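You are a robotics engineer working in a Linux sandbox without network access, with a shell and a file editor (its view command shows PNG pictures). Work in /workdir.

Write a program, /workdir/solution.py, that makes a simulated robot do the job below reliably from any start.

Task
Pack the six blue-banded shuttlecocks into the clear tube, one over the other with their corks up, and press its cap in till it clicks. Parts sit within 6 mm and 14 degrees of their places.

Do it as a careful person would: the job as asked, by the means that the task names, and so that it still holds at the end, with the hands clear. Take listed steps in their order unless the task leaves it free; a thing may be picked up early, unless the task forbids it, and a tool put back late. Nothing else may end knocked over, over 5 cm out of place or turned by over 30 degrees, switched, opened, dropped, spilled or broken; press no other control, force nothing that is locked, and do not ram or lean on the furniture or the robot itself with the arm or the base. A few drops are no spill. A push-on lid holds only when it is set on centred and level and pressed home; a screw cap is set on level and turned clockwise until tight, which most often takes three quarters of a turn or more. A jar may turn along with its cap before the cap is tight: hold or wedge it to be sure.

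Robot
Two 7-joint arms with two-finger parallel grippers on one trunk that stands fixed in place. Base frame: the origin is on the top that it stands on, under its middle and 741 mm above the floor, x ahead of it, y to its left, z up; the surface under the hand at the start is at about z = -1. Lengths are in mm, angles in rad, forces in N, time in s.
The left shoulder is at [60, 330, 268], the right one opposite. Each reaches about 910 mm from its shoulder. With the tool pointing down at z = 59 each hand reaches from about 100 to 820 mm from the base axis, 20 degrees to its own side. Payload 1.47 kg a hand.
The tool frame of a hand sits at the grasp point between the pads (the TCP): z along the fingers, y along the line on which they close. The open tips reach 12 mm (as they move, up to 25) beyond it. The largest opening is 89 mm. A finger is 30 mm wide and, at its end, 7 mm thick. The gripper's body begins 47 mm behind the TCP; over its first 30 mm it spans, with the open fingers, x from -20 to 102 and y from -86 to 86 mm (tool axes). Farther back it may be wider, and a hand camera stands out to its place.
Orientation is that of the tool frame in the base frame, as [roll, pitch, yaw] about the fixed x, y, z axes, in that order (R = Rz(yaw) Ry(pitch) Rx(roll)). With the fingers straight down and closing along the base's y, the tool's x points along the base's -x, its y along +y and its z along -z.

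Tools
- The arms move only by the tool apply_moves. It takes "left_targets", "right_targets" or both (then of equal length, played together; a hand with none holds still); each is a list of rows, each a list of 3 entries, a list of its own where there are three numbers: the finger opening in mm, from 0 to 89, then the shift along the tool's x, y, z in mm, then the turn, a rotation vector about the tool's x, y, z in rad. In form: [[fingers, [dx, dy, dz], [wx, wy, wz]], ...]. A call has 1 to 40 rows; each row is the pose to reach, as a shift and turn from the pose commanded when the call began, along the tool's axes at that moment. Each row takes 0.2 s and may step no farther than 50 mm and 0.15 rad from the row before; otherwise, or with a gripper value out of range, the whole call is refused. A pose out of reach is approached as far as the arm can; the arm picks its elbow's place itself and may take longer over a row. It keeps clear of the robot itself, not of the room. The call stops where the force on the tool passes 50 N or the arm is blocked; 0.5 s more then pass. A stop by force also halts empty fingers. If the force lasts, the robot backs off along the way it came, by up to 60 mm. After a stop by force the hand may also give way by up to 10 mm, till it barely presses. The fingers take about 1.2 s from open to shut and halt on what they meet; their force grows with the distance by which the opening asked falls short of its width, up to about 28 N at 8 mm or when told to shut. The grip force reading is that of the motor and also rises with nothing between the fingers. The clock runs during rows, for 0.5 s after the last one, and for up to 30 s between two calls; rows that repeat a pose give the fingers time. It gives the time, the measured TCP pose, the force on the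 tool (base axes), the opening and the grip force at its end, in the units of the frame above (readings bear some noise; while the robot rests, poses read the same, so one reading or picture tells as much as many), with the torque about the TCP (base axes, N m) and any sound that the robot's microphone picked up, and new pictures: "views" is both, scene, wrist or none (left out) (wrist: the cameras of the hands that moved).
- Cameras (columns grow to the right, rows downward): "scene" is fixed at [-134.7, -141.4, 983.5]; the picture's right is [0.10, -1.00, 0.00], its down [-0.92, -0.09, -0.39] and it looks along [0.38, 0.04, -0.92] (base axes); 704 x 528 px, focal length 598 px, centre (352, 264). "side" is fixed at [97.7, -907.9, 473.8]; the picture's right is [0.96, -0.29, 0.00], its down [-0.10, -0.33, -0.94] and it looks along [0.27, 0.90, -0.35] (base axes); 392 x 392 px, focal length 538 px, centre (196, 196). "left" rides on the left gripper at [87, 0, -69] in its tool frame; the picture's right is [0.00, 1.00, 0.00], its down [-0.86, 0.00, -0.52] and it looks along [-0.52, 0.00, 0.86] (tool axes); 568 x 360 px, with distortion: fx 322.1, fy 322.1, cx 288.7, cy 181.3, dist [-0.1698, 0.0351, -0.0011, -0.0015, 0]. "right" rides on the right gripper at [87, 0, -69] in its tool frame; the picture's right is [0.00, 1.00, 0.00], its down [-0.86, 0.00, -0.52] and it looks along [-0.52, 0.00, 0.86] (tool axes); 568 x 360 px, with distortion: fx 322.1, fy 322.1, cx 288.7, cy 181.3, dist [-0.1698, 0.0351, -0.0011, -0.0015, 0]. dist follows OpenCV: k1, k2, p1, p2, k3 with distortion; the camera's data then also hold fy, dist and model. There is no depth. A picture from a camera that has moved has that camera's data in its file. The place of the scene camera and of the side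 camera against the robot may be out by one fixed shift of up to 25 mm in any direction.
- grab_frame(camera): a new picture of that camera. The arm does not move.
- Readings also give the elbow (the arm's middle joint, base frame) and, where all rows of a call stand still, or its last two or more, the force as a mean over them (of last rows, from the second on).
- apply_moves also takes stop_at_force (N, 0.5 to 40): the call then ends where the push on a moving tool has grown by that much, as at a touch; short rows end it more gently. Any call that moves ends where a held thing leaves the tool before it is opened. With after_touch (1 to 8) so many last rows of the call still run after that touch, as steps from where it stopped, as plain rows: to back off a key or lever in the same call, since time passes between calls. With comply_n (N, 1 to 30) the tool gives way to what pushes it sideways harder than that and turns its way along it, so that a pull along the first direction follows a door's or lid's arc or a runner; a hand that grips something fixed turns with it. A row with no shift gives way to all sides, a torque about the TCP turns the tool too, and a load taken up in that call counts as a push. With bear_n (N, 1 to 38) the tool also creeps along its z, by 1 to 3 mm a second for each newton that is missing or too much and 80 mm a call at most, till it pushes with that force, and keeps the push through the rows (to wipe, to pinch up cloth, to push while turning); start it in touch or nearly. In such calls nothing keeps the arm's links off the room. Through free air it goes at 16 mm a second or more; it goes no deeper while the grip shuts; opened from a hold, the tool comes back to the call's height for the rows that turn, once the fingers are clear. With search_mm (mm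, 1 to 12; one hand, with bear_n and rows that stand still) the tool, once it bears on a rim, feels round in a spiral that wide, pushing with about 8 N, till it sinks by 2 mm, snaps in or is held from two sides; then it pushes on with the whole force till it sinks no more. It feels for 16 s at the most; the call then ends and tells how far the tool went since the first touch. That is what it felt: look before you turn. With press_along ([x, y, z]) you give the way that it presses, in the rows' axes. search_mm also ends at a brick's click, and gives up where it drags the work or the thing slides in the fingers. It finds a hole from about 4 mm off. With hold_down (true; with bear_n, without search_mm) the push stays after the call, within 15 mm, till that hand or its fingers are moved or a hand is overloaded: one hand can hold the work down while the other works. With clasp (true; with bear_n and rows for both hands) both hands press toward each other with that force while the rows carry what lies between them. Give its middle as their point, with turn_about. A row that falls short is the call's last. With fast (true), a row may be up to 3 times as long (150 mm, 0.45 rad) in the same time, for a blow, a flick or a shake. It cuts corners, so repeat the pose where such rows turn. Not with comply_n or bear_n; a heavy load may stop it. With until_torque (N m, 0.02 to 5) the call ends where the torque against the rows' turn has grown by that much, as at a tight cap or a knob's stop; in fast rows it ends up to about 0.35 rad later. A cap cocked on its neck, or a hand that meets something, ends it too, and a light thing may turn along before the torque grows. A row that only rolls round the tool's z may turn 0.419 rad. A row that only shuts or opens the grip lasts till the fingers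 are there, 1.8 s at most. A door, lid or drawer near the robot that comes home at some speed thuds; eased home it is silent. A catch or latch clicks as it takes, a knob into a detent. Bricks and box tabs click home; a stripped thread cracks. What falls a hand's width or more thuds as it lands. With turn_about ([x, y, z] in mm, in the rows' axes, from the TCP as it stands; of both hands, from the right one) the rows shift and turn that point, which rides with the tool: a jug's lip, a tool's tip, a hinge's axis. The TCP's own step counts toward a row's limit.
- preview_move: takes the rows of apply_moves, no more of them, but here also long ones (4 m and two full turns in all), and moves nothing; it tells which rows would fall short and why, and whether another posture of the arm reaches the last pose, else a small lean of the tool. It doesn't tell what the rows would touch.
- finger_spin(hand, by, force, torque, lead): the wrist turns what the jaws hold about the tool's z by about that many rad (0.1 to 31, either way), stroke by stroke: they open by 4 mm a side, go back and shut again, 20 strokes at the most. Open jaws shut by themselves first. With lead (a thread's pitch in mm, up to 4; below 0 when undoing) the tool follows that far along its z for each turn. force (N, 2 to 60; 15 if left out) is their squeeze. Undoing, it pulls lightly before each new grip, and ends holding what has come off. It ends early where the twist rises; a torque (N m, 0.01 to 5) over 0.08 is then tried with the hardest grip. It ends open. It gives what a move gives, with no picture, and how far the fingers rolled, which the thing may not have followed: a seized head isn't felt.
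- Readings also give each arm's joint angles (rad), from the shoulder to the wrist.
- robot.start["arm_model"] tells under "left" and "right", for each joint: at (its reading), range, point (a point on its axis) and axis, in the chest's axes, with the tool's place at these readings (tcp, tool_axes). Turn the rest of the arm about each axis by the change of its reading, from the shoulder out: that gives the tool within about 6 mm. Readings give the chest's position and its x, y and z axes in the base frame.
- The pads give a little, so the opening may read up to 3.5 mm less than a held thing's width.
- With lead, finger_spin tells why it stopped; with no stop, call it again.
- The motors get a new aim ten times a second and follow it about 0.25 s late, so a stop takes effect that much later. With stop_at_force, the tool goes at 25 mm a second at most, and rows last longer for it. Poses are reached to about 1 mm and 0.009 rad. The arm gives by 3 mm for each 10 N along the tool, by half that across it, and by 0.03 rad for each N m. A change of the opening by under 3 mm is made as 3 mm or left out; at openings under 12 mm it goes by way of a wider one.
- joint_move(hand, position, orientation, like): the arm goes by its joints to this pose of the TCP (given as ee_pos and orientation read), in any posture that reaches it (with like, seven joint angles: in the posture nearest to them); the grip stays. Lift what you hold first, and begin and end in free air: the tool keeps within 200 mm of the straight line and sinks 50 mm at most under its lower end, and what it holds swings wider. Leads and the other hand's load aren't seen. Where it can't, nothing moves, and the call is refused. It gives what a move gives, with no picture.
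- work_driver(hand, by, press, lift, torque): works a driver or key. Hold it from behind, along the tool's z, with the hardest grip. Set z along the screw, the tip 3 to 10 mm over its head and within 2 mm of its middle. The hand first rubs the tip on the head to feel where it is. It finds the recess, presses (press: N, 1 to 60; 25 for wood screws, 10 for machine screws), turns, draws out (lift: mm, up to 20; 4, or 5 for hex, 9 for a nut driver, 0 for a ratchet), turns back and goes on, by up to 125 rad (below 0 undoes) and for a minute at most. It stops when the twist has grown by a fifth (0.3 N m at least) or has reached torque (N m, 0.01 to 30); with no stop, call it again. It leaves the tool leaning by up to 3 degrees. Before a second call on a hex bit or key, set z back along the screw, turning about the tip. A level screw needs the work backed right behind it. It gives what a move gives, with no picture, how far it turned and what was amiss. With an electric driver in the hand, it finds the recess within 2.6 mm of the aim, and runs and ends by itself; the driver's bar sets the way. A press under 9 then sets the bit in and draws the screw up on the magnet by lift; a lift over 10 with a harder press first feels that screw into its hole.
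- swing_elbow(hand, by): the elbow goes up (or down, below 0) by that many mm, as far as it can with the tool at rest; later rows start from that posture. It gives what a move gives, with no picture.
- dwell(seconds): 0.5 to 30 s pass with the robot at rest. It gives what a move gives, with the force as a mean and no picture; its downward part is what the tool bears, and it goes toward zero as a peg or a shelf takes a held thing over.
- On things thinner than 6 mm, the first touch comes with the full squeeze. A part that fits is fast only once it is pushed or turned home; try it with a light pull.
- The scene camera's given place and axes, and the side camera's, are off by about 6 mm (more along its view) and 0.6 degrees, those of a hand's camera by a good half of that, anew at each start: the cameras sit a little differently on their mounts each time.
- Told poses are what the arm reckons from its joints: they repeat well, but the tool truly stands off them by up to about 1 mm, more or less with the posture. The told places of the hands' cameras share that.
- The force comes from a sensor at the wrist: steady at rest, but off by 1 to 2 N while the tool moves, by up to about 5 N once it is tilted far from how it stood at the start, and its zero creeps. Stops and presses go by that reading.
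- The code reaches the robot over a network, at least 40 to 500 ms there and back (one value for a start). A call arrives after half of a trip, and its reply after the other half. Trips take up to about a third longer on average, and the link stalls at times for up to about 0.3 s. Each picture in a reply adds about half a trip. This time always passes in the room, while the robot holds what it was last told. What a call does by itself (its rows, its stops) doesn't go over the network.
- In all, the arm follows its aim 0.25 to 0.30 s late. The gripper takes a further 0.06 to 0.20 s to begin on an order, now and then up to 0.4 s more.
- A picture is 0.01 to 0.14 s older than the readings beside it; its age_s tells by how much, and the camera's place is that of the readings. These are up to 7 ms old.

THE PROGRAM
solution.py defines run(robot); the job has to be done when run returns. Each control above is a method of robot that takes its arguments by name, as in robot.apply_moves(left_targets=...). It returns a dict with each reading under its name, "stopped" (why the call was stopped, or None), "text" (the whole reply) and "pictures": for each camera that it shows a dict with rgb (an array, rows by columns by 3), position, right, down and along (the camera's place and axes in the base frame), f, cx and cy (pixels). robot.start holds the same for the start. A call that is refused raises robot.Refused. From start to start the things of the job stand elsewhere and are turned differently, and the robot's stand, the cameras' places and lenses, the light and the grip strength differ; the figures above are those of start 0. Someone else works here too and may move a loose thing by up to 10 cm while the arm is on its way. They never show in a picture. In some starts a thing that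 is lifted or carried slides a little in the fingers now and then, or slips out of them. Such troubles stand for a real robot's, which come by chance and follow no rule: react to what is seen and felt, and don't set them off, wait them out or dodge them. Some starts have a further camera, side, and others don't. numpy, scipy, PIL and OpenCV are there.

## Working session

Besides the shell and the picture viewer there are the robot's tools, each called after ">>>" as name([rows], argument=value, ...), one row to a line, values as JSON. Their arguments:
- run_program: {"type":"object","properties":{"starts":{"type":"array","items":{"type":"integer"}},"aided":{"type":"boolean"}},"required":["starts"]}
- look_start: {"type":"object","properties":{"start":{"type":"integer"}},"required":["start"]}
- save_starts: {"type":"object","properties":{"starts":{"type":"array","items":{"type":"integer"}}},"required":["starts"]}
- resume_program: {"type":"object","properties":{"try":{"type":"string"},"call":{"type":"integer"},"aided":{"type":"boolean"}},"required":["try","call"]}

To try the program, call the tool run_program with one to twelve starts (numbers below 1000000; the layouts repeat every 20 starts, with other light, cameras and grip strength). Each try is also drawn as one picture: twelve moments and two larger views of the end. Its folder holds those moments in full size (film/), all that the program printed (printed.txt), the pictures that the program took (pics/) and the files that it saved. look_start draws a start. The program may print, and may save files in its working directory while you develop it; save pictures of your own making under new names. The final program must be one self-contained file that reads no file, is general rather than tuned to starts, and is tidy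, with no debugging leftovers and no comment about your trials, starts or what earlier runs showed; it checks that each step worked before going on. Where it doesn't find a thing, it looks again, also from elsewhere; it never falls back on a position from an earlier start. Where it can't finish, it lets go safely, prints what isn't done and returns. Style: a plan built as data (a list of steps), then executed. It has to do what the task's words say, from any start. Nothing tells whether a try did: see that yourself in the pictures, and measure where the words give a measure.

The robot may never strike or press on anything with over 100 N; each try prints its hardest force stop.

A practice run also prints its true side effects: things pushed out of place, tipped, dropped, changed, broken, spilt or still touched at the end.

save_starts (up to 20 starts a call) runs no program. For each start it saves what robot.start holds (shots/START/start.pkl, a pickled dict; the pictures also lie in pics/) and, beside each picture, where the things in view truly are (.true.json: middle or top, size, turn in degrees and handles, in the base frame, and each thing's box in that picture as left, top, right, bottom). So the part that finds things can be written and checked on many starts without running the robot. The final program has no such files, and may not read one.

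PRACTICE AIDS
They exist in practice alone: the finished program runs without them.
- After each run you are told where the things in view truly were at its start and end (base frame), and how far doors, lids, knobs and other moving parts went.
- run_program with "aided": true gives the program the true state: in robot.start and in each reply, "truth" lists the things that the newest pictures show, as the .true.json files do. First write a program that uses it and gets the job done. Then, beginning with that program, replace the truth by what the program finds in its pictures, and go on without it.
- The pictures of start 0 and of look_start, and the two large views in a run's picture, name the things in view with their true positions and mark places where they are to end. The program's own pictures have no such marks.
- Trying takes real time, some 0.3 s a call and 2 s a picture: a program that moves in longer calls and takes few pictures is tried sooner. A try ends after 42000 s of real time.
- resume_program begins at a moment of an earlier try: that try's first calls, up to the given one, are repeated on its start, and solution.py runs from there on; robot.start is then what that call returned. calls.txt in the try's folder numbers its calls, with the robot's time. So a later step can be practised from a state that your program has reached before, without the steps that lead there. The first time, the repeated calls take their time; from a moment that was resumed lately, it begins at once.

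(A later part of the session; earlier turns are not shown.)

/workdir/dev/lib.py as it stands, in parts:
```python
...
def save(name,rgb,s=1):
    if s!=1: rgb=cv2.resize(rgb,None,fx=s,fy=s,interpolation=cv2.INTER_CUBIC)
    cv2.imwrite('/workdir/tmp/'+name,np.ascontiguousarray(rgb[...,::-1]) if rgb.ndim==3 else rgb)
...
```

View /workdir/runs/036_start79/film.png

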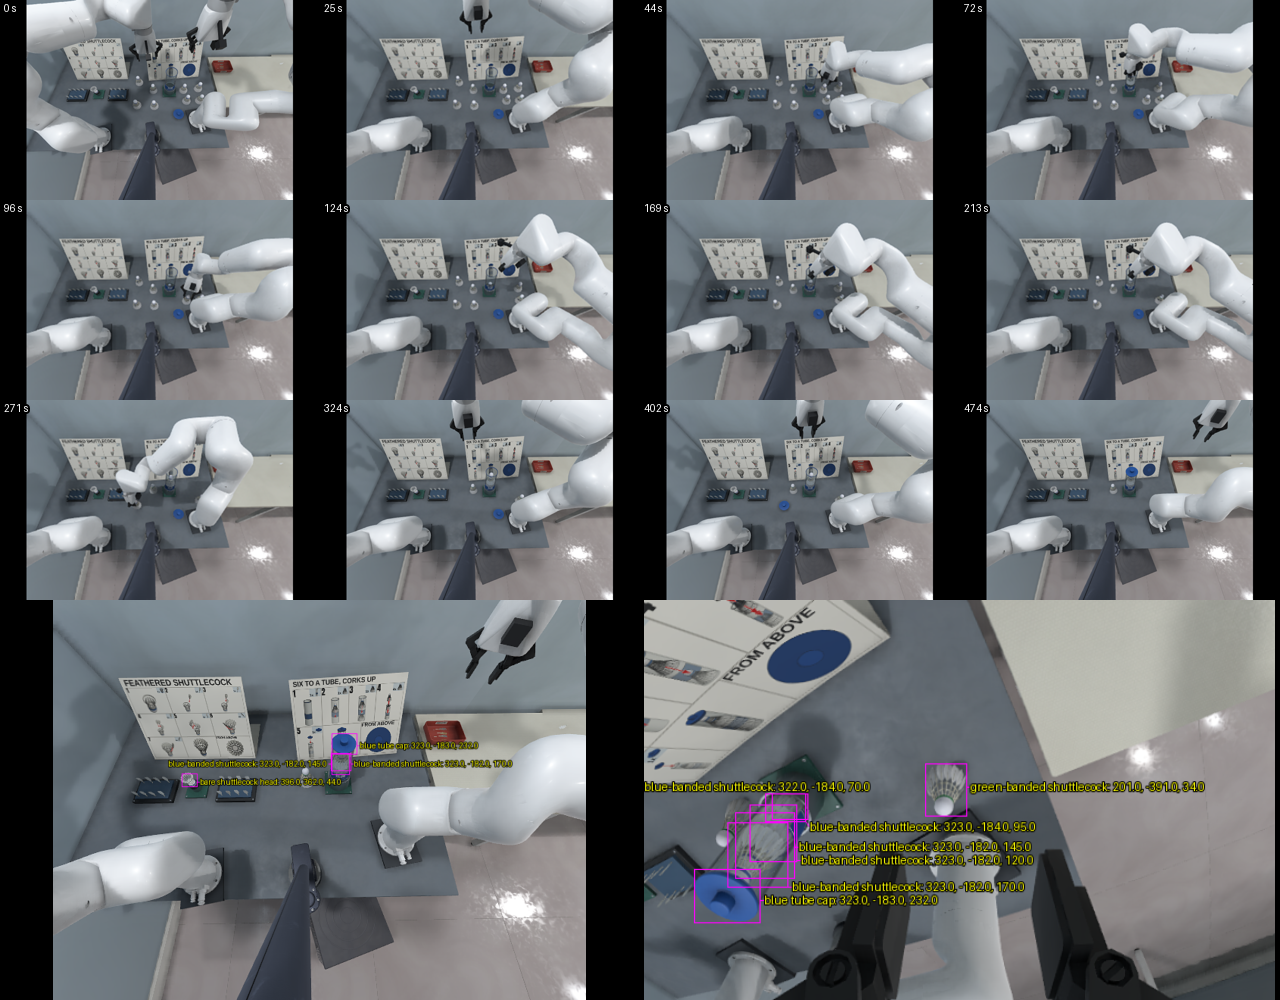

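View /workdir/tmp/a.png

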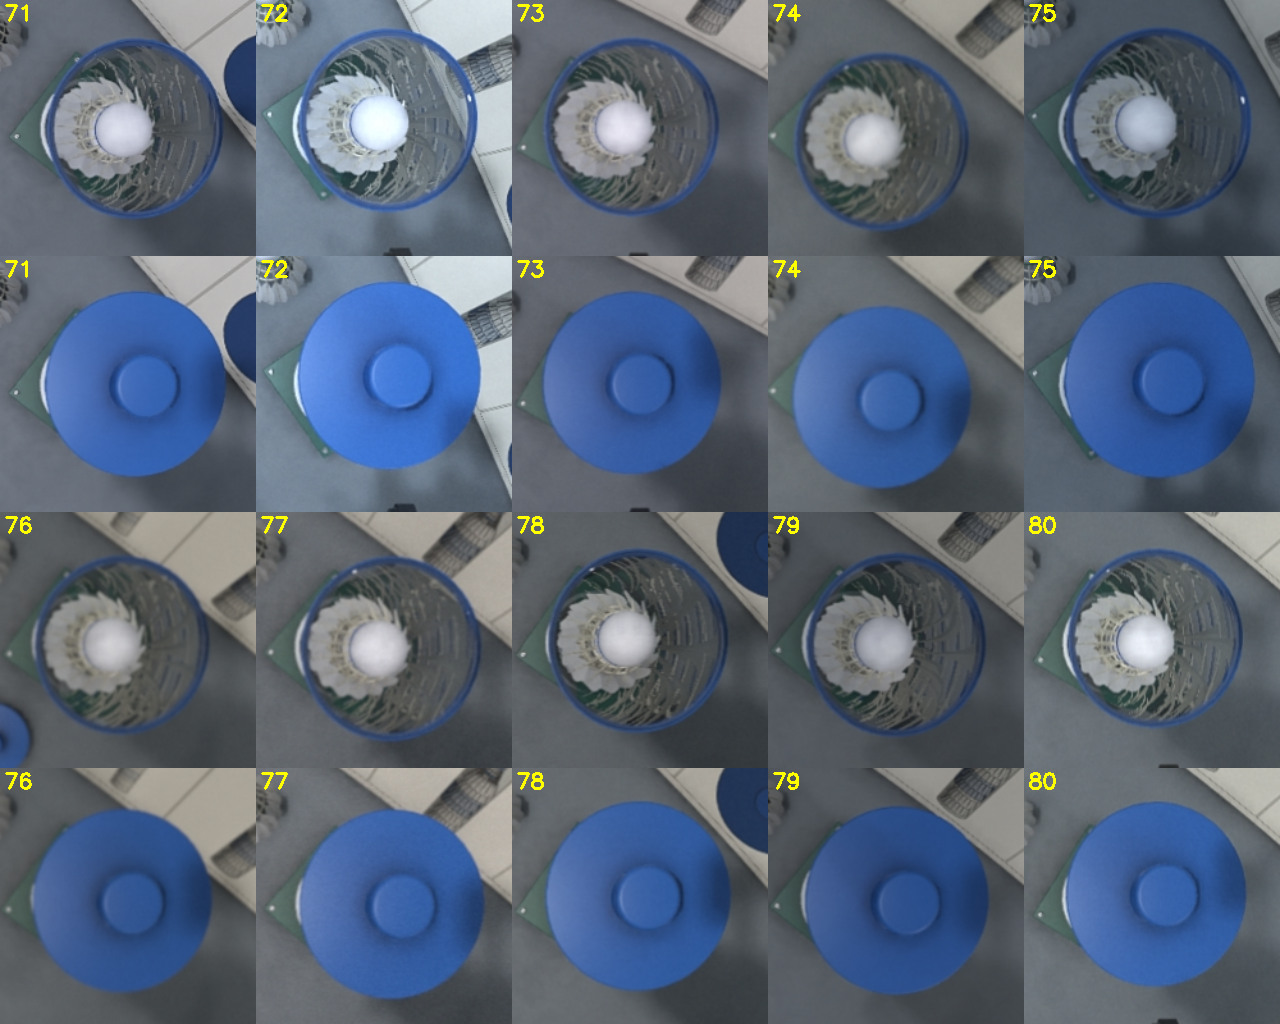

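```bash
cd /workdir && sed -n 140,190p runs/036_start79/calls.txt | tr '\n' ';'; echo; ls runs/036_start79/pics/*.png | tail -26 | xargs -n1 basename | tr '\n' ' '; python - <<'E'
import glob, numpy as np, cv2
from PIL import Image
fs=sorted(glob.glob('/workdir/runs/036_start79/pics/*.png'))[-20:-4]
t=[]
for f in fs:
    im=cv2.resize(np.array(Image.open(f).convert('RGB')),(400,254)); cv2.putText(im,f.split('/')[-1],(4,20),0,0.6,(255,255,0),2); t.append(im)
Image.fromarray(np.vstack([np.hstack(t[i:i+4]) for i in range(0,16,4)])).save('/workdir/tmp/b.png')
E
```

```text
140 319.1 s grab_frame;141 323.1 s apply_moves;142 323.5 s grab_frame;143 324.1 s grab_frame;144 327.7 s apply_moves;145 328.1 s grab_frame;146 329.9 s apply_moves;147 330.3 s grab_frame;148 336.9 s preview_move;149 342.3 s apply_moves;150 342.7 s grab_frame;151 346.2 s apply_moves;152 348.8 s apply_moves;153 351.2 s apply_moves;154 352.0 s preview_move;155 359.9 s apply_moves;156 362.9 s apply_moves;157 365.3 s apply_moves;158 367.1 s apply_moves;159 369.1 s apply_moves;160 369.8 s preview_move;161 375.5 s apply_moves;162 375.9 s grab_frame;163 378.7 s apply_moves;164 383.5 s apply_moves;165 387.8 s apply_moves;166 388.2 s grab_frame;167 393.1 s apply_moves;168 396.0 s apply_moves;169 396.5 s grab_frame;170 400.4 s apply_moves;171 400.9 s grab_frame;172 401.5 s grab_frame;173 403.9 s apply_moves;174 404.4 s grab_frame;175 406.1 s apply_moves;176 406.6 s grab_frame;177 412.9 s preview_move;178 417.2 s apply_moves;179 417.6 s grab_frame;180 420.8 s apply_moves;181 423.2 s apply_moves;182 425.4 s apply_moves;183 430.2 s apply_moves;184 430.6 s grab_frame;185 432.4 s apply_moves;186 433.8 s apply_moves;187 438.6 s apply_moves;188 440.4 s apply_moves;189 442.3 s apply_moves;190 444.1 s apply_moves;
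143_right.png 145_right.png 148_right.png 154_right.png 165_right.png 167_right.png 171_left.png 174_right.png 176_right.png 178_scene.png 180_right.png 182_right.png 186_right.png 199_right.png 204_left.png 207_right.png 209_right.png 210_scene.png 212_right.png 214_right.png 217_right.png 223_right.png 232_right.png 234_right.png 243_right.png 245_right.png 
```

View /workdir/tmp/b.png

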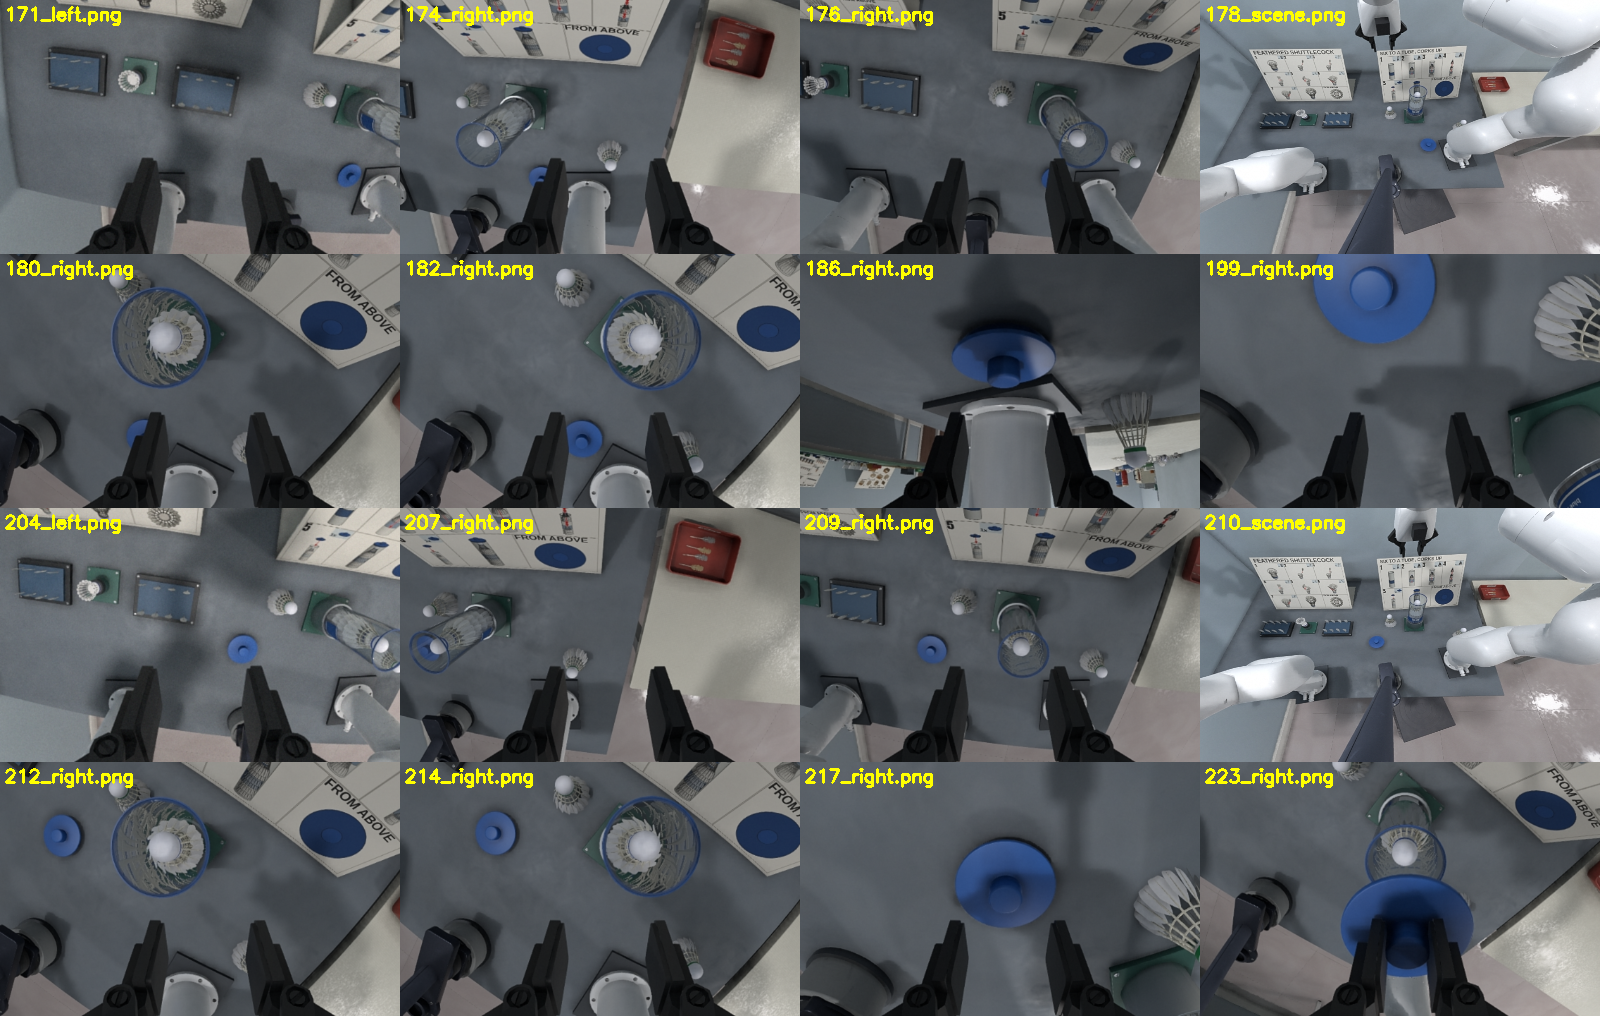

